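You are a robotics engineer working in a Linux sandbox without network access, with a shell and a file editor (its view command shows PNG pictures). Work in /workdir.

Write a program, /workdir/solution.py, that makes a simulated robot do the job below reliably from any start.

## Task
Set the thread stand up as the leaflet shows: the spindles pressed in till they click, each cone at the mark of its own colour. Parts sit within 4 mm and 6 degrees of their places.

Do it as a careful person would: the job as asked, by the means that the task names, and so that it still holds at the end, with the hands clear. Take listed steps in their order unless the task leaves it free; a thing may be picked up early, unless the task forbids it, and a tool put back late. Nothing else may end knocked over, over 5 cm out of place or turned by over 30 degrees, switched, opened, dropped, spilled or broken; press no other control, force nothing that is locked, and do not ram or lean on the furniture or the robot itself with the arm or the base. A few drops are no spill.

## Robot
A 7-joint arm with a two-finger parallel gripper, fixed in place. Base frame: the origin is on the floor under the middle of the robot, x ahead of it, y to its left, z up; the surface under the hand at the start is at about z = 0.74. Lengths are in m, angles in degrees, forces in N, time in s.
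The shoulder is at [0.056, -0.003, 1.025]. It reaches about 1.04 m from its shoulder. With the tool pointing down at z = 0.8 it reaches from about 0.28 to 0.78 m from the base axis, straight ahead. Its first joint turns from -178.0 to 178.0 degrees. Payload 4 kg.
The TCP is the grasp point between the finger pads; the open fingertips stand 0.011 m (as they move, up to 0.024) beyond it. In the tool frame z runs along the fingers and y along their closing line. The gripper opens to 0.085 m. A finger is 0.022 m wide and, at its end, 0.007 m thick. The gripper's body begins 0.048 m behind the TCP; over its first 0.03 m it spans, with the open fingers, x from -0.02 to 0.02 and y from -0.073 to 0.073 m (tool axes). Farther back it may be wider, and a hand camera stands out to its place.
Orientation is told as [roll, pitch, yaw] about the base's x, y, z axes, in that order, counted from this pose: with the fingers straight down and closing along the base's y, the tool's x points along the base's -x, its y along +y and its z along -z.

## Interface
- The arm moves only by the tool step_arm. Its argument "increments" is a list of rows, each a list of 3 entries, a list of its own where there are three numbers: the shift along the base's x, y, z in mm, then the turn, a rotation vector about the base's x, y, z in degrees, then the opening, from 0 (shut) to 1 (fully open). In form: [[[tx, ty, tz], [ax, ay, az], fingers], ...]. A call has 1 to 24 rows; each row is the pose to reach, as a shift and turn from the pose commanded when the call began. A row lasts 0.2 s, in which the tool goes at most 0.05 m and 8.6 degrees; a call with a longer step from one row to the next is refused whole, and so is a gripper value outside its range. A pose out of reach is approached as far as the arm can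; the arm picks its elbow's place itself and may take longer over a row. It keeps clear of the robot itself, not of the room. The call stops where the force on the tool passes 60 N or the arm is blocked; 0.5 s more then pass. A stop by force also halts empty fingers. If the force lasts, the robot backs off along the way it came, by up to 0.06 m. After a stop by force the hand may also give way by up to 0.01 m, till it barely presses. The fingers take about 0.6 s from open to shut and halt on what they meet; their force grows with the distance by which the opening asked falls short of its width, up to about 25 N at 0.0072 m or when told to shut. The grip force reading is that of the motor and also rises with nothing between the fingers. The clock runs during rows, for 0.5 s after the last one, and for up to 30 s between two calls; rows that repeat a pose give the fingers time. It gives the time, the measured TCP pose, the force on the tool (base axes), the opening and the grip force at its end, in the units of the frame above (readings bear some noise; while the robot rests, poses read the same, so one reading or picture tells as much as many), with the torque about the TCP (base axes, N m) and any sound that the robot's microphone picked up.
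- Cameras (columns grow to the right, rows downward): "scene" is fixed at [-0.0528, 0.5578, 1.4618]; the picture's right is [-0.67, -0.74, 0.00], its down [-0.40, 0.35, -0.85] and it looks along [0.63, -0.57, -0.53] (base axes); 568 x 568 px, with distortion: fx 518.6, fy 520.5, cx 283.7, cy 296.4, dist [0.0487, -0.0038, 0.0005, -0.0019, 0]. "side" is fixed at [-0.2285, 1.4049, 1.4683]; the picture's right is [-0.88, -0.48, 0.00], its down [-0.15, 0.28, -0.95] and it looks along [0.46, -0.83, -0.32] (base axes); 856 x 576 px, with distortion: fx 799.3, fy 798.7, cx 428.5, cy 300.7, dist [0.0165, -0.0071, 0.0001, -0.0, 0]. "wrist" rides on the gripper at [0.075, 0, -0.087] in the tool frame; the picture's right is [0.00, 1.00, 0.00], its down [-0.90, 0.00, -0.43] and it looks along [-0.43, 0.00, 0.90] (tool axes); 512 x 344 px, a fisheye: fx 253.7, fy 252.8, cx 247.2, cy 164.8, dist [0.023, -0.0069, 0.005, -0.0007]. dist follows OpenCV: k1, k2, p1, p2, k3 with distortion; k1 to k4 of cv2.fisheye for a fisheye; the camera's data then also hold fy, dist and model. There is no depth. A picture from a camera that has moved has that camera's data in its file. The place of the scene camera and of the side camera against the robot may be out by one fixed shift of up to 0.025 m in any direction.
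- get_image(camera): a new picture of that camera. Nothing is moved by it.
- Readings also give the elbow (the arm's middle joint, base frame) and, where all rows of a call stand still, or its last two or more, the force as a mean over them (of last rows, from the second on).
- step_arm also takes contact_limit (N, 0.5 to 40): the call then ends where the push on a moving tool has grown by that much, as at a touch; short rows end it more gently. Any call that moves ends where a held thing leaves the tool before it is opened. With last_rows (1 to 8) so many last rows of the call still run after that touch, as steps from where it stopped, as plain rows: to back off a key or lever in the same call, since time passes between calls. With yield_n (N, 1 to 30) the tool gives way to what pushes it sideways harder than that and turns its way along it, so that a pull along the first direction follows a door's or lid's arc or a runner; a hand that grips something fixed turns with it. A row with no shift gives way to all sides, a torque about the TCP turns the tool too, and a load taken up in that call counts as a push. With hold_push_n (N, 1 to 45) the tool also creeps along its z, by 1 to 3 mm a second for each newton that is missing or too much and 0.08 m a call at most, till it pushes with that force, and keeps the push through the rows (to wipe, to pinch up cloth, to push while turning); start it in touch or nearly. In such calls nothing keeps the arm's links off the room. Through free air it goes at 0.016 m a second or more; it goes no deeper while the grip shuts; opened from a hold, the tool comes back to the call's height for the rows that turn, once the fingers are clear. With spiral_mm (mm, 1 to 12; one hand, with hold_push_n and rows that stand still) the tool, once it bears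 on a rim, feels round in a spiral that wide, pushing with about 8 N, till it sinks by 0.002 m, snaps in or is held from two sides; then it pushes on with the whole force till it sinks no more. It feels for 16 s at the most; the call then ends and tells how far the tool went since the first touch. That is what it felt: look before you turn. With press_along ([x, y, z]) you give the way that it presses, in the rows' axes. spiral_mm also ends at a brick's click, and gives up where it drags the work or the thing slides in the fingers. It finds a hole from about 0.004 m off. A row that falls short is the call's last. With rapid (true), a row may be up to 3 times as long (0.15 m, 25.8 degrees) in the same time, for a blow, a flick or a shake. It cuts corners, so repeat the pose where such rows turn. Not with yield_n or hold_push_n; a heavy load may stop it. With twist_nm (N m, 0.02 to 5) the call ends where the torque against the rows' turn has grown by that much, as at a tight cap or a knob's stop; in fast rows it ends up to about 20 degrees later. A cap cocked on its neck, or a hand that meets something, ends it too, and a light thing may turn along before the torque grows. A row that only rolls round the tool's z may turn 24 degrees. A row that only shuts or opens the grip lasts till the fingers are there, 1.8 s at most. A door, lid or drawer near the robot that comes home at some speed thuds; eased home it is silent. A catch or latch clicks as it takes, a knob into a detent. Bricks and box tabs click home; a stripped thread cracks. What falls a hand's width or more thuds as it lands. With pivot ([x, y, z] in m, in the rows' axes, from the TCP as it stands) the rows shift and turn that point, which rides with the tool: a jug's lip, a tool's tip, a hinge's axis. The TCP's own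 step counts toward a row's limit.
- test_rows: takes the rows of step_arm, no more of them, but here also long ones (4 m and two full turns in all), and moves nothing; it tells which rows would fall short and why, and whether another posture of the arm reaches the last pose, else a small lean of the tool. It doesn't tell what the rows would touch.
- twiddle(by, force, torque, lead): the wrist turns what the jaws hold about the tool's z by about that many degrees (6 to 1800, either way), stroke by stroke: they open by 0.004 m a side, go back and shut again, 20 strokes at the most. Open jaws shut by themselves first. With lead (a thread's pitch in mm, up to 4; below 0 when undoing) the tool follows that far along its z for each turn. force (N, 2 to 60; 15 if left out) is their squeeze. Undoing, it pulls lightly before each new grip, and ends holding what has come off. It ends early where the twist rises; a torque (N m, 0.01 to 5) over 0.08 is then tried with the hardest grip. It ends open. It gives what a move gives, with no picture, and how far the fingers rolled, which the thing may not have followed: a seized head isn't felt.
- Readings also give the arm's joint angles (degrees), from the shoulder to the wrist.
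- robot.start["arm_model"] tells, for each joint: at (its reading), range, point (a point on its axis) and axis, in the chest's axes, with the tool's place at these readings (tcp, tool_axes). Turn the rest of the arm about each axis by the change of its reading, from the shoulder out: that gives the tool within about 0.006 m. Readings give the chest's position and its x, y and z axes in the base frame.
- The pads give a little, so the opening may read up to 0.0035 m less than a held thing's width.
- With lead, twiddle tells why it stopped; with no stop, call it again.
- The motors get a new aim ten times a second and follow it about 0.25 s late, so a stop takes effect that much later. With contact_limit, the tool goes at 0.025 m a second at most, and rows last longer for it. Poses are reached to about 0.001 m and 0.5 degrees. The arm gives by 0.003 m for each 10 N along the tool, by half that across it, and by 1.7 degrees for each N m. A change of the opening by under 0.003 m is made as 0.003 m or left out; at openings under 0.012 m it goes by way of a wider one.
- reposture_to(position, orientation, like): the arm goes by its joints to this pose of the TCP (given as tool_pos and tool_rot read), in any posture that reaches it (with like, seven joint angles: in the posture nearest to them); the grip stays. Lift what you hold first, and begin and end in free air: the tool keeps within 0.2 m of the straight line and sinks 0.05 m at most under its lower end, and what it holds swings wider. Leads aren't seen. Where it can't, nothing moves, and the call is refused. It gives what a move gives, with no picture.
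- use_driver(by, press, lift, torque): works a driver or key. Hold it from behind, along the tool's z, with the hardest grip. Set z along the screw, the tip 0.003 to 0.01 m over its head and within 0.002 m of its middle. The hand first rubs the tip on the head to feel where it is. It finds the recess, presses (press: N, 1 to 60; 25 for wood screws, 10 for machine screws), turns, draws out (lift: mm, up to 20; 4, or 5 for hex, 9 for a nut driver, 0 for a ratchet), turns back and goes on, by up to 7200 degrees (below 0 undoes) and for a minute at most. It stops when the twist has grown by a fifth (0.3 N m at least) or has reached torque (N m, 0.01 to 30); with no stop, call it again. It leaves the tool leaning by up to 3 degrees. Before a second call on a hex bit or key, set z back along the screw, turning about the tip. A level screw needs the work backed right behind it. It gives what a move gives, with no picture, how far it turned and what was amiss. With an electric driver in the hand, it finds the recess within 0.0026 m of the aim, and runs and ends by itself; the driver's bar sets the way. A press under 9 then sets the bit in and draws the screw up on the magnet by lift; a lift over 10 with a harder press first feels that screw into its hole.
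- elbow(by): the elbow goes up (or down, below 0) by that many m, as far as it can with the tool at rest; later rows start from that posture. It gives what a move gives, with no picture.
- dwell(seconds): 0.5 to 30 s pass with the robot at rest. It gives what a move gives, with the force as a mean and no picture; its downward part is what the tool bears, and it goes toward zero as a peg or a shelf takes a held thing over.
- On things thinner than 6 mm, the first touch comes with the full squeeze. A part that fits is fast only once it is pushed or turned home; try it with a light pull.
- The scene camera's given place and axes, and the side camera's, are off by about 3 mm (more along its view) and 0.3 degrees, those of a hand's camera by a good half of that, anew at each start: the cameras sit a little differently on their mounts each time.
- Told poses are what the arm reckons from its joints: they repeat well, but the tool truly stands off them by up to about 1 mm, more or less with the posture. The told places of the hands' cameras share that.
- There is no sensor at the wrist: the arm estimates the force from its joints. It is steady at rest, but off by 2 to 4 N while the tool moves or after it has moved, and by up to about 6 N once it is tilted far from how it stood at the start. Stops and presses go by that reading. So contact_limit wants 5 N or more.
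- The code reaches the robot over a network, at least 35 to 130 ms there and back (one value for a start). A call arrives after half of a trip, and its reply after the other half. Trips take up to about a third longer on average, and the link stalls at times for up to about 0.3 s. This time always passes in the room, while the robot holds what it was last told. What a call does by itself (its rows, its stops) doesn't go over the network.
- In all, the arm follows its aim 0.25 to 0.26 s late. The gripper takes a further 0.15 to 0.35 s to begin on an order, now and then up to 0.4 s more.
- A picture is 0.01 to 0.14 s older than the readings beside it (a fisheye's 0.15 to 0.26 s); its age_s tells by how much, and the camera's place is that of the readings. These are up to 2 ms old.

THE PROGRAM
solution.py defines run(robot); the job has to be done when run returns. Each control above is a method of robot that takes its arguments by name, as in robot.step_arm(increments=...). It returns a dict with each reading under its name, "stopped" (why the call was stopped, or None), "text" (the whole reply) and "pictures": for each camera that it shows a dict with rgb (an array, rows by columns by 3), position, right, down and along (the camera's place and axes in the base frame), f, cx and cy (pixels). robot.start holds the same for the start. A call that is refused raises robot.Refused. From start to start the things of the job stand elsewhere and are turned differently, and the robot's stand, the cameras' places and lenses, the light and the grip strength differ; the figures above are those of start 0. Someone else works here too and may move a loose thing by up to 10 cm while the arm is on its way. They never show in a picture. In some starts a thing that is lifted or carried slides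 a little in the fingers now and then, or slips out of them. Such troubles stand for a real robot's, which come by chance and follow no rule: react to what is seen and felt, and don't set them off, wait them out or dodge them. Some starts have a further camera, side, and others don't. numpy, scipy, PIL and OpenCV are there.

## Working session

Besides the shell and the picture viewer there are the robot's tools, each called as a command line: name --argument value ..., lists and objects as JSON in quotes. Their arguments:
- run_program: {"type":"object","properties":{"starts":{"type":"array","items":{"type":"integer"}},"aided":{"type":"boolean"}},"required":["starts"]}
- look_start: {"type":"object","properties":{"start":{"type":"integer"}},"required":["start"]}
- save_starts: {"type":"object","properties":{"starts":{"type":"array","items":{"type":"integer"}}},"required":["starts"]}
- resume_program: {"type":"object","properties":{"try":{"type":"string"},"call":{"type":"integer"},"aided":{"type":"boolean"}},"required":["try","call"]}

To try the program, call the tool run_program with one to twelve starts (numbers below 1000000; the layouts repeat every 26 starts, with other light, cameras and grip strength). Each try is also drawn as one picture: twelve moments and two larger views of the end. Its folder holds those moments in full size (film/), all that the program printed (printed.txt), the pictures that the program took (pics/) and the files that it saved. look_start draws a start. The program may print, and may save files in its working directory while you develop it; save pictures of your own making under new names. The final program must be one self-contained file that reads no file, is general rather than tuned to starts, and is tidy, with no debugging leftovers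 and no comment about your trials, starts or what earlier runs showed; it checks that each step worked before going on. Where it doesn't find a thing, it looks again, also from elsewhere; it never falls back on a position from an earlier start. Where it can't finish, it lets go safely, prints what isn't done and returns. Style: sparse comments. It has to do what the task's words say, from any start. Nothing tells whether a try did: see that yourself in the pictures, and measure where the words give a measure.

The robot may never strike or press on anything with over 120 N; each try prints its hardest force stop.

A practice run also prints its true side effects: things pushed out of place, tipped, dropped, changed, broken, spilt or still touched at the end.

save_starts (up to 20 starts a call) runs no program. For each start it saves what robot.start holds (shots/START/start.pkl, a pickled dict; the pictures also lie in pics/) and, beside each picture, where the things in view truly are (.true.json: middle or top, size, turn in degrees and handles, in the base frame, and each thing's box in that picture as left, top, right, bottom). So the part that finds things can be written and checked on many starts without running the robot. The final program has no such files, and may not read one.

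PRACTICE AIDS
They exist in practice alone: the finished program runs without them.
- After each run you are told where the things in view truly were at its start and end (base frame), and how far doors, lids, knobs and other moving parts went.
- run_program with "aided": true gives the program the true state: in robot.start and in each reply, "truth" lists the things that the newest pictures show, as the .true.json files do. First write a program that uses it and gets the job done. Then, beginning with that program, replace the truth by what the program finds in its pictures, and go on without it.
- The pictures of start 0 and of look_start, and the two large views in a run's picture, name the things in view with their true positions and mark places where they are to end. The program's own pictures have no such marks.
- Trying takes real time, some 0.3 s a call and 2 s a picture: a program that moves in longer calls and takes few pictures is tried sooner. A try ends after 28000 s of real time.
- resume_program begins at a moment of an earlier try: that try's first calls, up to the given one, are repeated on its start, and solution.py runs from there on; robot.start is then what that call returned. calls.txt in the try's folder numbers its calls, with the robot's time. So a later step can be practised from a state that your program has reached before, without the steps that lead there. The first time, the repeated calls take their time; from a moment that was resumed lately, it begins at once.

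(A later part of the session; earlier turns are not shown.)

```bash
cd /workdir && cat src/90_job.py; cat dev/debug.py; cat dev/x_pad.py; cat dev/brief.sh
```

```text
HOVER = 0.025


class Job:
    def __init__(self, robot):
        self.bench = Bench()
        self.hand = Hand(robot, self.bench)
        self.arm, self.hitches = self.hand.arm, (Setback, robot.Refused)

    def lost(self):
        return [part for part in self.bench.parts if not part.pose and part is not self.hand.part]

    def look_from(self, tools):
        return [self.hand.look() for tool in tools if self.hand.go(tool)]

    def survey(self, radius):
        """Pictures of the whole table from above."""
        if not self.bench.base and self.arm.tool.p[2] < TABLE + 0.32:
            self.arm.move(self.arm.aim.at_height(TABLE + 0.34))
        bearings = sorted((-62, -42, -22, 0, 20, 40), reverse=azimuth(self.arm.tool.p) > -10)
        return self.look_from([Pose(SHOULDER + rot_z(b) @ [radius, 0, 0], tool_rotation(b + 15, 12)).at_height(TABLE + 0.33)
                               for b in bearings])

    def look_over(self, place):
        """Nearer pictures of one patch of the table."""
        point, views = np.array([*place[:2], TABLE]), []
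        distances = (0.34,) if any(part.kind == "mast" for part in self.lost()) else (0.21, 0.27, 0.34)
        for aside, lean in ((-0.06, 15), (0, 0), (0.06, 15)):
            spot = point + rot_z(azimuth(point)) @ [0, aside, 0]
            tools = (aimed_at(spot, azimuth(point) + 20, lean + more, d) for d in distances for more in (0, 15, 30))
            if any(self.hand.go(tool) for tool in tools):
                views.append(self.hand.look())
        return views

    def find_stand(self):
        """Finds the stand, wherever it is now, and gives the pictures taken for that."""
        views, bench = [], self.bench
        for radius in (0.46, 0.36, 0.54):
            views += self.survey(radius)
            if views and not bench.base:
                self.arm.lens.whiten(views)
            if bench.base and bench.track_base(views, self.hand.load()):
                return views
            base = find_base(views, self.hand.load())
            if base and not bench.base:
                bench.unpack(base, views)
            if base:
                bench.move_base(base)
                return views
        raise Setback("the stand is nowhere to be seen")

    def calibrate(self, views):
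        """Finds the camera's true seat on the hand from how the stand looks in these views."""
        fit = Fit(BASE, self.bench.base, views, (0.004, 0.004, 0.0005), (0.1, 0.1, 1), lens=self.arm.lens, rounds=4)
        self.bench.move_base(fit.pose.levelled())
        for view in views:
            view.refresh()

    def get_bearings(self):
        bench = self.bench
        self.arm.fingers(FULL_GAP)
        views = self.find_stand()
        self.calibrate(views)
        bench.leaflet = find_leaflet(bench.base, views)
        bench.detect(views, self.lost(), fallen=False)
        hole = bench.base @ (PLATE * UP)
        stances = (20, 0, 0.16), (20, 35, 0.1), (20, 0, 0.08), (95, 10, 0.08), (170, -25, 0.09), (170, 0, 0.15)
        near = self.look_from([aimed_at(hole, azimuth(hole) + turned, lean, distance) for turned, lean, distance in stances])
        self.calibrate(views + near)
        for part in bench.parts:
            part.pose = None
        bench.detect(views + near[:1], self.lost())
        for part in self.lost():
            with contextlib.suppress(Setback):
                self.search(part)
        bench.note_racks()

    def search(self, part):
        """Looks for a lost part or its like: where it was last, then over the whole table, then patch by patch."""
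        if part.pose:
            return
        self.arm.fingers(FULL_GAP)
        patches = [np.array([x, y]) for y in np.arange(-0.55, 0.5, 0.2) for x in (0.42, 0.68)]
        if part.hint is None:
            part.hint = next((other.middle for other in self.bench.parts if other.kind == part.kind and other.pose), None)
        if part.hint is not None:
            patches = [part.hint, None] + sorted(patches, key=lambda patch: norm(patch - part.hint[:2]))
        for place in patches + [None]:
            views = self.find_stand() if place is None else self.look_over(place)
            self.bench.detect(views, self.lost())
            if part.pose:
                return
            if place is not None and place is part.hint:
                self.bench.voids.append((part.name, place))
        raise Setback(f"the {part.name} is nowhere to be seen")

    def plan_grasp(self, part, seat, rise):
        """A grasp that leads straight to the seat or, failing that, to a spot where the part can be taken anew."""
        bench, things = self.bench, self.bench.things(but=part)
        grasp = (choose_grasp(part, rise, things, lambda held: placement(part, held, bench.home(seat), stroke(seat) + HOVER, things)[0])
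                 or choose_grasp(part, rise, things, lambda held: parking(part, held, bench.base, things)[0]))
        if not grasp:
            bench.forget(part)
            raise Setback(f"the {part.name} cannot be gripped where it is")
        return grasp

    def sight(self, part, grasp, views, shift, tilt):
        """Measures a part again; gives the grasp moved along with it."""
        before = part.pose
        fit = self.bench.track(part, before, views, shift, tilt)
        if not part.pose or (fit.by_view[-1] < 0.08 and fit.lengths[-1] > 60):
            part.pose = None
            raise Setback(f"the {part.name} is not where it was seen")
        return grasp._replace(pose=part.pose @ before.inverse() @ grasp.pose)

    def pick(self, part, seat):
        hand, arm = self.hand, self.arm
        arm.fingers(GRIPS[part.kind].opening)
        rise = self.bench.entry(seat).p[2] + HOVER - part.pose.p[2] if self.bench.in_line(part, seat) else 0
        for _ in range(4):
            planned = self.plan_grasp(part, seat, rise)
            tool = planned.pose @ planned.held.inverse()
            lift = headroom(part.shape, planned.pose, tool, rise) * UP
            views = hand.peek(tool.shifted(lift))
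            if not hand.go_above(tool, lift[2]):
                part.shunned.append(tool)
                raise Setback(f"there is no way to the {part.name}")
            views.append(hand.look())
            grasp = self.sight(part, planned, views, 0.004, 3 if part.pose.tilt < 10 else 6)
            change = planned.pose.inverse() @ grasp.pose
            if norm(change @ part.shape.middle - part.shape.middle) < 0.006 and norm(rotvec(change.R)) < 0.1:
                break
        tool = grasp.pose @ grasp.held.inverse()
        hand.move(tool.shifted(lift))
        part.shunned.append(tool)
        if hand.lower(tool.p[2], 8) > 0.004:
            raise Setback(f"the way down to the {part.name} is blocked")
        grasp = self.sight(part, grasp, views + [hand.look()], 0.0015, 1.5)
        tool = grasp.pose @ grasp.held.inverse()
        if norm((tool.p - arm.tool.p)[:2]) > 0.0012:
            hand.move(arm.aim.shifted((tool.p - arm.tool.p) * (1, 1, 0)))
        hand.take(part, grasp)
        hand.move(arm.aim.shifted(lift), step=0.015)
        hand.look()
        part.shunned.pop()

    def park(self):
        """Sets the carried part down on the bare table."""
        hand = self.hand
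        _, tool = parking(hand.part, hand.held, self.bench.base, self.bench.things())
        if not hand.go_above(tool, 0.04):
            raise Setback(f"there is no way to set the {hand.part.name} down")
        hand.look()
        hand.lower(tool.p[2] - 0.003)
        hand.release()

    def insert(self, seat):
        """Brings the carried part over its seat and lowers it in; False if it needs a new grip for that."""
        hand, arm, bench, depth = self.hand, self.arm, self.bench, stroke(seat)

        def tool(height):
            return tool_for(hand.held, bench.entry(seat).shifted(height * UP), spin)

        for _ in range(5):
            _, way = placement(hand.part, hand.held, bench.home(seat), depth + HOVER, bench.things())
            if not way:
                return False
            (spin, drop), views = way, []
            if not hand.go_above(tool(drop - depth), HOVER + depth - drop):
                raise Setback(f"there is no way to the place of the {bench.describe(seat)}")
            for height in (0.006, 0.004):
                views.append(hand.look())
                if not bench.track_base(views, hand.load()):
                    self.find_stand()
                    break
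                if norm(rotvec(tool(0).R @ arm.tool.R.T)) > 0.12:
                    break
                hand.move(tool(height), step=0.01)
            else:
                top, bottom = tool(0).p[2], tool(drop - depth).p[2]
                if self.thread(top, bottom) if seat.kind == "pad" else self.sink(seat, bottom):
                    return True
                hand.move(arm.aim.at_height(tool(HOVER).p[2]), step=0.015)
        raise Setback(f"the {bench.describe(seat)} does not go in")

    def thread(self, top, bottom):
        """Works a pad onto its spindle; one that bears on the tip tilts in the fingers, away from where it has to go."""
        hand, arm, depths = self.hand, self.arm, [0.002, 0.005, 0.012]
        for _ in range(9):
            pad = arm.tool @ hand.held
            goal = arm.aim.shifted(-0.001 * unit(pad.axis * (1, 1, 0)) * (pad.tilt > 6))
            if pad.tilt < 15 and not depths:
                hand.move(goal)
                return pad.p[2] < self.bench.base.p[2] + LEVELS["pad"].entry - 0.007 and hand.lower(bottom, 10) < 0.01
            hand.move(goal.at_height(top - depths.pop(0)) if pad.tilt < 15 else goal, step=0.002)
            hand.look()
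        return False

    def sink(self, seat, height):
        """Lowers a part from the mouth of its seat, feeling for the way in if it bears on the rim."""
        hand, arm = self.hand, self.arm
        arm.clicked = False
        if hand.lower(height - 0.002) > 0.007:
            arm.feel_down(10, 4)
            if hand.lower(height - 0.002) > 0.007 and not arm.clicked:
                return False
        if seat.kind == "spindle" and not arm.clicked:
            arm.move(arm.aim.shifted(-0.008 * UP), contact_limit=20)
        return True

    def measure(self, part, seat):
        """Looks how a part that was let go sits in its seat; twice if need be, as it may still be sliding down."""
        bench, left = self.bench, part.pose
        for _ in range(2):
            views = [self.hand.look()] + self.hand.peek(self.arm.aim)
            bench.track_base(views)
            bench.track(part, Pose(bench.home(seat).p, align(left.axis, UP) @ left.R), views, 0.002, 2)
            if not part.pose:
                bench.track(part, left, views, 0.008, 8)
            if bench.seated(part, seat):
                return

    def mount(self, part, seat):
        hand, arm, bench = self.hand, self.arm, self.bench
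        arm.clicked = False
        if not bench.seated(part, seat):
            self.pick(part, seat)
            if not self.insert(seat):
                self.park()
                return
            hand.release(stroke(seat) + HOVER)
            self.measure(part, seat)
        if bench.in_line(part, seat):
            top = part.pose @ (part.shape.height * UP)
            if part.kind == "spindle" and not arm.clicked:
                hand.press(top, (20, 32, 45))
                self.measure(part, seat)
                if not arm.clicked and part.tries < 3:
                    raise Setback(f"the {bench.describe(seat)} did not click")
            elif part.kind == "guide" and not bench.seated(part, seat):
                hand.press(top, (12,))
                self.measure(part, seat)
        if not bench.seated(part, seat):
            raise Setback(f"the {bench.describe(seat)} does not sit right")
        bench.mounted[seat] = part

    def open_seats(self):
        return [seat for seat in SEATS if seat not in self.bench.mounted]

    def mount_next(self, kind):
        """Mounts the part of this kind that promises least trouble."""
        bench = self.bench
        if self.hand.part:
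            self.park()
        for part in self.lost():
            if part.kind == kind:
                self.search(part)
        pairs = [(part, seat) for seat in self.open_seats() if seat.kind == kind for part in bench.suited(seat)]
        part, seat = min(pairs, key=lambda pair: (not bench.in_line(*pair), pair[0].tries, round(norm(pair[0].pose.p - bench.base.p), 3),
                                                  -norm(pair[0].pose.p - bench.home(pair[1]).p)))
        part.tries += 1
        self.mount(part, seat)

    def inspect(self):
        """Looks at the finished stand from the front, and reopens the seats whose parts are not in them."""
        bench = self.bench
        self.arm.fingers(FULL_GAP)
        spots = [bench.base @ [0, y, 0.15] for y in (-0.06, 0.06, 0)]
        views = self.look_from([aimed_at(spot, azimuth(spot) + 15, 35, 0.24) for spot in spots])
        bench.track_base(views)
        for seat in SEATS:
            if views and seat.kind in ("cone", "mast", "guide"):
                part = bench.mounted.pop(seat)
                bench.track(part, part.pose, views, 0.002, 2)
                if bench.seated(part, seat):
                    bench.mounted[seat] = part

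    def assemble(self):
        """Takes the leaflet's steps in order, trying each again after a setback."""
        self.get_bearings()
        spare = collections.Counter({kind: 14 for kind in LEVELS})
        while self.open_seats():
            kind = self.open_seats()[0].kind
            spare[kind] -= 1
            try:
                self.mount_next(kind)
            except self.hitches as hitch:
                if spare[kind] <= 0:
                    raise
                print(f"Trying again: {hitch}.")
                self.hand.withdraw()
            if not self.open_seats():
                self.inspect()
            if spare[kind] < 0:
                return

    def let_go(self):
        """Sets down what is still carried and takes the hand clear."""
        with contextlib.suppress(*self.hitches):
            self.hand.withdraw()
            if self.hand.part:
                self.park()
        if self.hand.part:
            self.hand.lower(TABLE + 0.02)
            self.hand.release()
        self.hand.withdraw()


def run(robot):
    job = Job(robot)
    try:
        job.assemble()
    except job.hitches as hitch:
        print(f"Giving up: {hitch}.")
    job.let_go()
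    undone = [job.bench.describe(seat) for seat in job.open_seats()]
    print("Not done: " + ", ".join(undone) + "." if undone else "The thread stand is set up.")


# ---- debug wrapper ----
import pickle, sys, time, traceback
_NAMES={'spool spindle':'spindle','felt pad':'pad','cone holder':'holder','guide mast':'mast','thread guide':'guide','pink thread cone':'pink cone','teal thread cone':'teal cone','yellow thread cone':'yellow cone'}
class _D: truth=[]; n=0; calls=0; job=None; clock=0; log=None; short=[]
def _f(v,k=1000,d=1): return ','.join(f'{x*k:.{d}f}' for x in np.atleast_1d(v))
def _log(*a): print(*a,file=_D.log)
def _mid(part,pose): return pose@(np.array([-0.0285,0,0.012]) if part.kind=='guide' else part.shape.middle)
def _err(part,pose):
    if pose is None: return 'None'
    T=[t for t in _D.truth if _NAMES.get(t['name'])==part.name]; m=_mid(part,pose)
    s=f'at {_f(m)} tilt {pose.tilt:.1f}'+(f' yaw {pose.yaw:.1f}' if not part.round else '')+(f' head {heading(pose.axis):.0f}' if pose.tilt>10 else '')
    if not T: return s
    t=min(T,key=lambda t:norm(np.array(t['centre'])-m))
    return s+f" ERR {_f(m-t['centre'])} truetilt {t.get('tilt')}"+(f" trueyaw {t['yaw']+90}" if not part.round else '')
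def _wrap(cls,name,after=None,before=None):
    old=getattr(cls,name)
    def new(self,*a,**k):
        if before: before(self,*a,**k)
        r=old(self,*a,**k)
        if after: after(self,r,*a,**k)
        return r
    setattr(cls,name,new)
class _Robot:
    def __init__(s,r): s.r=r; s.start=r.start; s.Refused=r.Refused
    def __getattr__(s,n):
        f=getattr(s.r,n)
        def call(**k):
            _D.calls+=1
            try: L=f(**k)
            except s.r.Refused as e: _log('      REFUSED',n,str(e)[:200]); raise
            if n=='get_image':
                T=L.get('truth') or []; _D.truth=[t for t in (T['things'] if isinstance(T,dict) else T) if 'centre' in t]
            else:
                _D.clock=L['clock']; o={a:b for a,b in k.items() if a not in('increments','position','orientation','like')}
                ex={a:b for a,b in L.items() if a in('heard','the tool went since the first touch') or 'out of reach' in a}
                _log(f"      #{_D.calls} t{L['clock']:.0f} {n[:4]} {_f(L['tool_pos'])} r {_f(L['tool_rot'],1,0)} F {_f(L['ft_force'],1,0)} gap {L['finger_gap']*1e3:.1f}",o or '',ex or '',(L['stopped'] or '')[:70],('dq '+_f(np.abs(np.array(L['joint angles'])-k['like']).max(),1,0)) if 'like' in k else '')
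            return L
        return call
def _pp(p): return None if p is None else (p.p,p.R)
def _saw(arm,v):
    _D.n+=1; J=_D.job; B=J.bench; H=J.hand
    d=dict(v.shot); d.update(tool_pos=v.tool.p,tool_R=v.tool.R,gap=v.gap,truth=_D.truth,mount=arm.lens.mount.copy(),balance=arm.lens.balance,J=arm.joints,base=_pp(B.base),leaflet=_pp(B.leaflet),
        parts=[(p.kind,p.colour,_pp(p.pose)) for p in B.parts],mounted={tuple(s):B.parts.index(p) for s,p in B.mounted.items()},held=H.part and (B.parts.index(H.part),_pp(H.held),_pp(H.grasp.held),H.grasp.height))
    pickle.dump(d,open(f'v{_D.n:03d}.pkl','wb')); _log(f'    pic v{_D.n:03d} #{_D.calls}')
_wrap(Arm,'look',_saw)
_wrap(Bench,'track',lambda s,f,part,*a:_log('  track',part.name,f'proof {f.proof:.2f} by',_f(f.by_view,1,2),'len',_f(f.lengths,1,0),_err(part,f.pose),'' if part.pose else 'LOST'))
_wrap(Bench,'track_base',lambda s,r,*a:_log('  base',r,_f(s.base.p),f'{s.base.yaw:.2f}',f'sup {_D.fit.support:.2f} len',_f(_D.fit.lengths,1,0)))
_wrap(Job,'thread',lambda s,r,t,b:_log(' thread',r,f'short {(s.arm.tool.p[2]-b)*1e3:.1f}'),lambda s,t,b:_log(' sink from base',_f(s.bench.base.p)))
_wrap(Fit,'__init__',lambda s,*a,**k:setattr(_D,'fit',s))
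_wrap(Bench,'detect',lambda s,r,views,lost,fallen=True:fallen and [_log('  detect',p.name,_err(p,p.pose)) for p in lost])
_wrap(Hand,'see_load',lambda s,r,v:_log('  load',r,f'sup {_D.fit.support:.2f}','foot moved',_f(s.held.p-s.grasp.held.p),_err(s.part,v.tool@s.held),'foot',_f((v.tool@s.held).p)))
_wrap(Hand,'go',lambda s,r,goal,*a:r or _log('  go failed',_f(goal.p),f'room {s.room(goal)*1e3:.0f}'))
_wrap(Job,'calibrate',lambda s,r,v:_log('calib',len(v),_f(s.arm.lens.mount),'base',_f(s.bench.base.p),f'{s.bench.base.yaw:.2f} sup {_D.fit.support:.2f}',s.bench.leaflet and _f(s.bench.leaflet.p)))
_wrap(Job,'plan_grasp',lambda s,g,part,*a:_log(' plan',part.name,'lean',g.lean,'h',g.height,_err(part,part.pose)))
_wrap(Job,'mount',lambda s,r,part,seat:_log(' done',seat,seat in s.bench.mounted,'clicked',s.arm.clicked),lambda s,part,seat:_log('== mount',part.name,tuple(seat),'try',part.tries,'t',_D.clock,'call',_D.calls))
_wrap(Job,'sink',lambda s,r,seat,h:_log(' sink',r,f'short {(s.arm.tool.p[2]-h)*1e3:.1f}'),lambda s,seat,h:_log(' sink from entry',_f(s.bench.entry(seat).p)))
for _n in ('park','search','inspect','let_go'): _wrap(Job,_n,None,lambda s,*a,_n=_n:(_log('==',_n,*[p.name for p in a],'call',_D.calls),_D.short.append(_n) if _n in('park','search') else 0))
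_wrap(Hand,'press',None,lambda s,*a:(_log(' press'),_D.short.append('press')))
_wrap(Arm,'feel_down',None,lambda s,*a:_D.short.append('spiral'))
_wrap(Job,'__init__',lambda s,*a:setattr(_D,'job',s))
Setback.__init__=lambda s,m:(Exception.__init__(s,m),_log('!! SETBACK',m,'call',_D.calls))[0]
_run=run
def run(robot):
    _D.log=open('log.txt','w',buffering=1); t0=time.process_time()
    try: _run(_Robot(robot))
    except Exception: traceback.print_exc(file=_D.log); print(traceback.format_exc()[-600:])
    print('t',_D.clock,'pics',_D.n,'cpu',round(time.process_time()-t0),dict(collections.Counter(_D.short)))

def _resumed(job,r):
    B=job.bench
    if job.arm.robot.start['clock']>5:
        for seat in SEATS:
            for p in B.suited(seat):
                if B.seated(p,seat): B.mounted[seat]=p; break
        B.racks=[r for r in B.racks if BASE.distance(B.base.inverse()@r[1].p)>0.01]
        _log('resumed with',[tuple(s) for s in B.mounted])
_wrap(Job,'get_bearings',_resumed)

SEATS[:]=SEATS[:6]
_thread=Job.thread; _OFF=[(2.5,0),(-2.5,0),(0,1.8),(4,0),(-2,1),(0,0),(0,0),(0,0),(0,0),(0,0)]
def _thr(s,top,bottom):
    o=_OFF.pop(0); y=s.arm.tool.R@EY; _log(' OFFSET',o)
    s.hand.move(s.arm.aim.shifted(.001*(o[0]*np.cross(y,UP)+o[1]*y))); return _thread(s,top,bottom)
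Job.thread=_thr
Job.inspect=lambda s:None
#!/bin/sh
# brief.sh run from to : log without plain moves
sed -n "${2:-1},${3:-99999}p" /workdir/runs/$1/log.txt | grep -v -E "^ +pic|^  base True" | grep -v -E "^ +#[0-9]+ .*gap [0-9.]+ *(dq [0-9])? *$" | sed -E 's/stopped in row [0-9]+: the force on the tool changed.*/TOUCH/; s/\{.contact_limit.: ([0-9]+)\}/cl\1/; s/^ +/ /; s/truetilt/tt/; s/foot moved/fm/; s/ len [0-9,]+//' | cut -c1-150
```

```bash
cd /workdir && cat dev/lib.py dev/show.py dev/edit.py; grep -n -E "== |SETBACK|OFFSET|thread|plan " runs/010_start8/log.txt | head -90
```

```text
import glob,pickle,sys,os,time
for _f in sorted(glob.glob('/workdir/src/*.py')): exec(compile(open(_f).read(),_f,'exec'))
np.set_printoptions(precision=2,suppress=True,linewidth=170)
def rpy(r): return Rotation.from_euler('xyz',r,degrees=True).as_matrix()@TOOL_DOWN
def loadv(f,lens):
    p=pickle.load(open(f,'rb')); v=View(p,lens,Pose(p['tool_pos'],rpy(p['tool_rot'])),p.get('gap',0.085)); v.name=os.path.basename(f)[:-4]; v.truth=[t for t in (p.get('truth') or []) if 'centre' in t]; return v
def startv(i,lens):
    s=pickle.load(open(f'/workdir/shots/{i}/start.pkl','rb')); return View(s['pictures']['wrist'],lens,Pose(s['tool_pos'],rpy(s['tool_rot'])),s['finger_gap'])
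def img(v,sc=1): 
    return cv2.resize(np.clip(v.rgb/v.level*170,0,255).astype(np.uint8)[...,::-1].copy(),None,fx=sc,fy=sc,interpolation=cv2.INTER_CUBIC)
def grid(ims,nc,f='/workdir/v/a.png'):
    H=max(i.shape[0] for i in ims); W=max(i.shape[1] for i in ims)
    ims=[cv2.copyMakeBorder(i,0,H-i.shape[0],0,W-i.shape[1],0) for i in ims]
    while len(ims)%nc: ims.append(np.zeros_like(ims[0]))
    cv2.imwrite(f,np.vstack([np.hstack(ims[r:r+nc]) for r in range(0,len(ims),nc)]))
def draw(v,items,sc=2,crop=None,screens=()):
    im=img(v,sc); U=[]
    for sh,po in items:
        P,uv,ac,ln,pa=outline(sh,po,v,screens); U.append(uv)
        for q,p in zip(uv,pa): cv2.circle(im,tuple(np.round(((q+0.5)*sc-0.5)*16).astype(int)),12,(255,0,0) if p=='crease' else (0,255,0),-1,cv2.LINE_AA,4)
    if crop:
        U=np.vstack(U); c=((U.min(0)+U.max(0))/2*sc).astype(int) if len(U) else np.array([256,172])*sc; w,h=crop
        x=int(np.clip(c[0]-w//2,0,im.shape[1]-w)); y=int(np.clip(c[1]-h//2,0,im.shape[0]-h)); im=im[y:y+h,x:x+w].copy()
    cv2.putText(im,getattr(v,'name',''),(3,14),0,0.5,(0,0,255),1)
    return im
def lens_for(st):
    L=Lens(); d=pickle.load(open('/workdir/dev/lens.pk','rb'))[st]; L.mount,L.balance=d[0].copy(),d[1].copy(); return L,Pose(*d[2])
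NAMES={'spool spindle':'spindle','felt pad':'pad','cone holder':'holder','guide mast':'mast','thread guide':'guide','pink thread cone':'cone','teal thread cone':'cone','yellow thread cone':'cone'}
HEIGHT=dict(spindle=.094,pad=.006,holder=.045,mast=.25,guide=.024,cone=.108)
def tpose(t):
    k=NAMES[t['name']]; R=rot_z(t.get('yaw',0)+90); p=np.array(t['centre'],float)-[0,0,HEIGHT[k]/2]
    if k=='guide': p=p+R@[0.0285,0,0]
    return Pose(p,R)
STARTS=(0,1,2,3,4,5,9,14)
KINDS=['spindle']*3+['pad']*3+['holder']*3+['cone']*3+['mast','guide']
def grasp_cases(kind,sts=STARTS,tags='abc'):
    for st in sts:
        L,b=lens_for(st)
        for f in sorted(glob.glob(f'/workdir/runs/007_start{st}/??_?c.pkl')):
            n=int(os.path.basename(f)[:2])
            if KINDS[n]!=kind: continue
            V=[loadv(f[:-5]+t+'.pkl',L) for t in tags]; c=loadv(f,L); 
            T=[t for t in c.truth if NAMES.get(t['name'])==kind]
            if not T: continue
            t=min(T,key=lambda t:norm(np.array(t['centre'])[:2]-c.tool.p[:2]))
            if t.get('tilt',0)>3: continue
            for v in V: v.name=f'{st}/'+v.name
            yield [t['name'].split()[0] if kind=='cone' else 'pink',tpose(t),V,L]
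_S={'base':BASE,'spindle':SPINDLE,'pad':PAD,'holder':HOLDER,'mast':MAST,'guide':guide_shape(COLOURS),**{c:cone_shape(c) for c in COLOURS}}
def make(kind,col='pink'): return _S[col if kind=='cone' else kind]
def _P(x): return None if x is None else Pose(*x)
def rv(run,n,lens=None):
    """view n of a run made with dev/debug.py"""
    d=pickle.load(open(f'/workdir/runs/{run}/v{n:03d}.pkl','rb'))
    if lens is None: lens=Lens(); lens.mount,lens.balance=d['mount'].copy(),d['balance'].copy()
    v=View(d,lens,Pose(d['tool_pos'],d['tool_R']),d['gap']); v.name=f'v{n:03d}'; v.truth=d['truth']; return v
def bench_of(v):
    d=v.shot; B=Bench(); B.base,B.leaflet,B.colours=_P(d['base']),_P(d['leaflet']),COLOURS
    for k,c,p in d['parts']: P=Part(k,make(k,c),c); P.pose=_P(p); B.parts.append(P)
    B.mounted={Seat(*s):B.parts[i] for s,i in d['mounted'].items()}; return B
def items_of(v):
    B=bench_of(v); it=B.things(); h=v.shot['held']
    if h: it.append((B.parts[h[0]].shape,v.tool@_P(h[1])))
    return it
# show.py run scale ncols n1 n2 ... ; n<0: without overlay
from lib import *
run,sc,nc=sys.argv[1],float(sys.argv[2]),int(sys.argv[3]); ims=[]
for n in map(int,sys.argv[4:]):
    v=rv(run,abs(n)); ims.append(draw(v,items_of(v) if n>0 else [],sc))
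grid(ims,nc)
def edit(p,*pairs):
    p='/workdir/'+p; s=open(p).read()
    for a,b in pairs:
        assert s.count(a)==1,(p,a,s.count(a))
        s=s.replace(a,b)
    open(p,'w').write(s)
52:== mount pad ('pad', 0) try 1 t 282.1 call 34
54: plan pad lean 20 h 0.003 at 529.5,91.5,757.2 tilt 0.7 ERR 1.5,0.5,-0.8 truetilt 0
79: OFFSET (2.5, 0)
94: thread False short 25.3
100:!! SETBACK the pad slipped from the fingers call 66
102:== search pad call 67
111:== mount pad ('pad', 0) try 1 t 362.9 call 74
113: plan pad lean 20 h 0.003 at 528.8,170.1,757.1 tilt 1.1
143: OFFSET (-2.5, 0)
169: thread True short 0.8
178:== mount pad ('pad', 1) try 1 t 414.5 call 118
180: plan pad lean 20 h 0.003 at 528.5,249.6,759.0 tilt 1.6 ERR -0.5,-0.4,1.0 truetilt 0
207: OFFSET (0, 1.8)
224:!! SETBACK the pad slipped from the fingers call 149
226:== search pad call 150
235:== mount pad ('pad', 1) try 2 t 463.6 call 157
237:== mount pad ('pad', 2) try 2 t 463.6 call 157
239: plan pad lean 5 h 0.003 at 572.6,-262.5,762.1 tilt 1.0 ERR 1.6,0.5,-0.9 truetilt 180
255:!! SETBACK the pad slipped from the fingers call 170
257:== search pad call 171
266:== mount pad ('pad', 2) try 3 t 490.8 call 178
268: plan pad lean 20 h 0.003 at 557.5,-269.5,756.4 tilt 15.5 head -176 ERR 1.5,0.5,-1.6 truetilt 139
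275: plan pad lean 20 h 0.003 at 557.4,-268.7,758.7 tilt 37.9 head -179 ERR 1.4,1.3,0.7 truetilt 139
294:!! SETBACK the pad slipped from the fingers call 199
296:== search pad call 200
306:== mount pad ('pad', 2) try 4 t 562.1 call 208
308: plan pad lean 20 h 0.003 at 557.3,-272.0,758.9 tilt 14.0 head 179 ERR 0.3,0.0,-0.1 truetilt 139
315: plan pad lean -20 h 0.003 at 558.7,-271.8,758.9 tilt 38.1 head 180 ERR 1.7,0.2,-0.1 truetilt 139
347: OFFSET (4, 0)
379:!! SETBACK the pad slipped from the fingers call 259
381:== search pad call 260
426:== mount pad ('pad', 2) try 5 t 710.8 call 298
428: plan pad lean 20 h 0.003 at 354.7,516.4,754.7 tilt 26.7 head 76 ERR -260.3,565.4,-84.3 truetilt 148
435:!! SETBACK the pad is not where it was seen call 304
437:== search pad call 305
573:!! SETBACK the pad is nowhere to be seen call 416
574:== search pad call 416
710:!! SETBACK the pad is nowhere to be seen call 527
711:== search pad call 527
847:!! SETBACK the pad is nowhere to be seen call 638
848:== search pad call 638
984:!! SETBACK the pad is nowhere to be seen call 749
985:== search pad call 749
1121:!! SETBACK the pad is nowhere to be seen call 860
1122:== search pad call 860
1258:!! SETBACK the pad is nowhere to be seen call 971
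1259:== let_go call 971
```

View /workdir/start0/pics/000_scene.png

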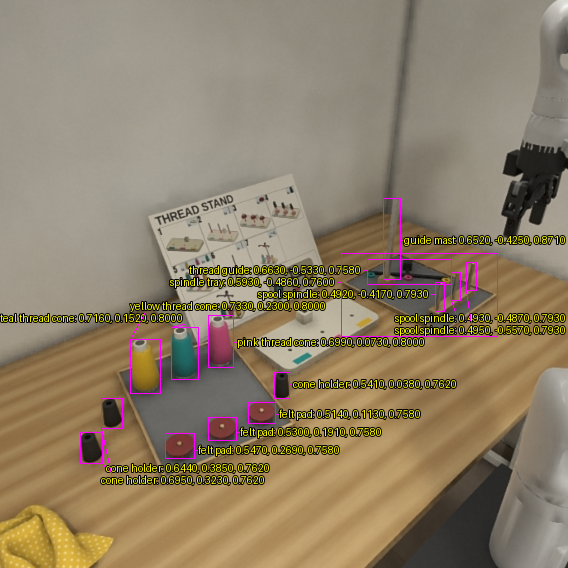

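```bash
cd /workdir && sed -n '52,110p' runs/010_start8/log.txt | cut -c1-190
```

```text
== mount pad ('pad', 0) try 1 t 282.1 call 34
      #35 t307 step 614.8,-149.7,910.1 r -0,0,155 F 0,-1,-1 gap 66.4    
 plan pad lean 20 h 0.003 at 529.5,91.5,757.2 tilt 0.7 ERR 1.5,0.5,-0.8 truetilt 0
      #36 t318 repo 493.0,73.4,846.1 r 0,-20,110 F 2,-2,2 gap 66.4    dq 1
    pic v013 #37
      #38 t319 step 531.3,87.1,820.2 r 0,-20,110 F 0,-2,3 gap 66.4    
    pic v014 #39
  track pad proof 0.50 by 0.49,0.55 len 174,185 at 529.0,92.7,757.1 tilt 0.1 ERR 1.0,1.7,-0.9 truetilt 0 
      #40 t320 step 530.3,88.4,820.4 r 0,-20,110 F 1,-1,0 gap 66.4    
      #41 t323 step 530.6,88.6,770.4 r 0,-20,110 F 1,-1,3 gap 66.4 {'contact_limit': 8}   
    pic v015 #42
  track pad proof 0.45 by 0.48,0.49,0.26 len 176,184,122 at 528.8,92.4,757.6 tilt 1.0 ERR 0.8,1.4,-0.4 truetilt 0 
      #43 t325 step 530.5,88.6,770.4 r 0,-20,110 F 1,-1,3 gap 54.4    
      #44 t326 step 530.0,88.2,770.9 r 0,-20,110 F -1,-1,4 gap 46.8   stopped in row 2: the held thing left the tool; the commanded pose is  
      #45 t328 step 530.2,88.9,821.0 r 0,-20,110 F 1,-3,1 gap 46.8    
    pic v016 #46
  load True sup 0.64 foot moved 0.1,-0.6,-0.1 at 529.3,93.0,807.8 tilt 0.8 ERR -0.7,2.0,-1.2 truetilt 2 foot 529.3,93.1,804.8
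      #47 t331 repo 532.8,-216.7,881.6 r 1,-20,40 F 2,0,-0 gap 46.8    dq 2
      #48 t332 step 611.2,-251.6,881.4 r 1,-20,40 F -0,-1,0 gap 46.8    
    pic v017 #49
  load True sup 0.60 foot moved -0.6,-0.4,-0.6 at 614.9,-248.9,868.8 tilt 0.7 ERR 0.9,1.1,-0.2 truetilt 1 foot 614.9,-248.9,865.8
  base True 615.8,-149.8,740.7 -0.05 sup 0.76 len 681
      #50 t333 step 611.5,-253.1,862.4 r 1,-20,40 F 0,-1,3 gap 46.8    
    pic v018 #51
  load True sup 0.64 foot moved -0.6,-0.1,-0.3 at 615.0,-250.0,849.7 tilt 0.2 ERR 1.0,2.0,-0.3 truetilt 1 foot 615.0,-250.0,846.7
  base True 615.3,-149.5,740.6 -0.06 sup 0.62 len 723,678
      #52 t334 step 611.6,-253.3,860.2 r 1,-20,40 F 1,-1,2 gap 46.8    
 OFFSET (2.5, 0)
      #53 t336 step 613.9,-251.4,860.6 r 1,-20,40 F -0,-1,0 gap 46.8    
 sink from base 615.3,-149.5,740.6
      #54 t337 step 613.2,-251.0,854.0 r 1,-20,40 F 1,-0,2 gap 46.8    
    pic v019 #55
  load True sup 0.58 foot moved -0.6,-0.2,-0.8 at 616.7,-248.1,841.7 tilt 0.3 ERR 0.7,1.9,-0.3 truetilt 1 foot 616.7,-248.1,838.7
      #56 t338 step 613.9,-251.2,852.2 r 1,-20,40 F 1,0,5 gap 46.8    
    pic v020 #57
  load True sup 0.56 foot moved -0.2,-0.1,-1.2 at 617.3,-248.3,840.2 tilt 7.6 ERR 1.3,1.7,-0.8 truetilt 9 foot 617.0,-248.5,837.2
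      #58 t340 step 612.4,-251.5,844.5 r 1,-20,40 F -1,0,2 gap 46.4    
    pic v021 #59
  load True sup 0.27 foot moved 0.0,0.0,0.0 at 616.2,-247.9,836.4 tilt 14.7 head 40 ERR 2.2,2.1,-0.6 truetilt 15 foot 615.7,-248.4,833.5
      #60 t341 step 612.1,-252.1,844.7 r 1,-20,40 F -1,1,2 gap 46.4    
      #61 t344 step 612.2,-252.6,807.4 r 0,-20,40 F -0,0,2 gap 46.4 {'contact_limit': 10}  stopped in row 2: the force on the tool changed by as much as was aske 
      #62 t345 step 612.7,-252.2,806.6 r 1,-20,39 F 2,-1,0 gap 46.4 {'contact_limit': 10}  stopped in row 1: the force on the tool changed by as much as was aske 
 thread False short 25.3
      #63 t347 step 612.5,-252.0,875.1 r 1,-20,40 F 0,-2,-1 gap 46.4    
      #64 t350 repo 608.0,-250.3,875.2 r 1,-35,-1 F 1,-0,-0 gap 46.4    dq 1
    pic v022 #65
  load False sup 0.02 foot moved 0.0,0.0,0.0 at 615.1,-250.0,868.7 tilt 0.1 ERR 12.1,-1.0,-35.3 truetilt 33 foot 615.1,-250.0,865.7
      #66 t351 step 608.3,-250.3,875.4 r 1,-35,-0 F 2,-0,-0 gap 66.4    
!! SETBACK the pad slipped from the fingers call 66
      #67 t352 step 608.4,-249.7,915.4 r 1,-35,-0 F 0,-0,-1 gap 66.4    
== search pad call 67
      #68 t354 step 608.3,-249.7,915.3 r 1,-35,-0 F 0,0,-1 gap 85.1    
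      #69 t357 repo 536.4,-300.5,943.3 r -0,-15,-4 F 1,0,-0 gap 85.1    dq 1
    pic v023 #70
      #71 t360 repo 615.2,-250.1,950.2 r 0,0,-4 F -1,-1,-0 gap 85.1    dq 1
    pic v024 #72
      #73 t363 repo 585.3,-191.4,943.0 r -0,-15,-4 F 1,-1,1 gap 85.1    dq 0
    pic v025 #74
  detect pad at 572.6,-262.5,762.1 tilt 1.0
```

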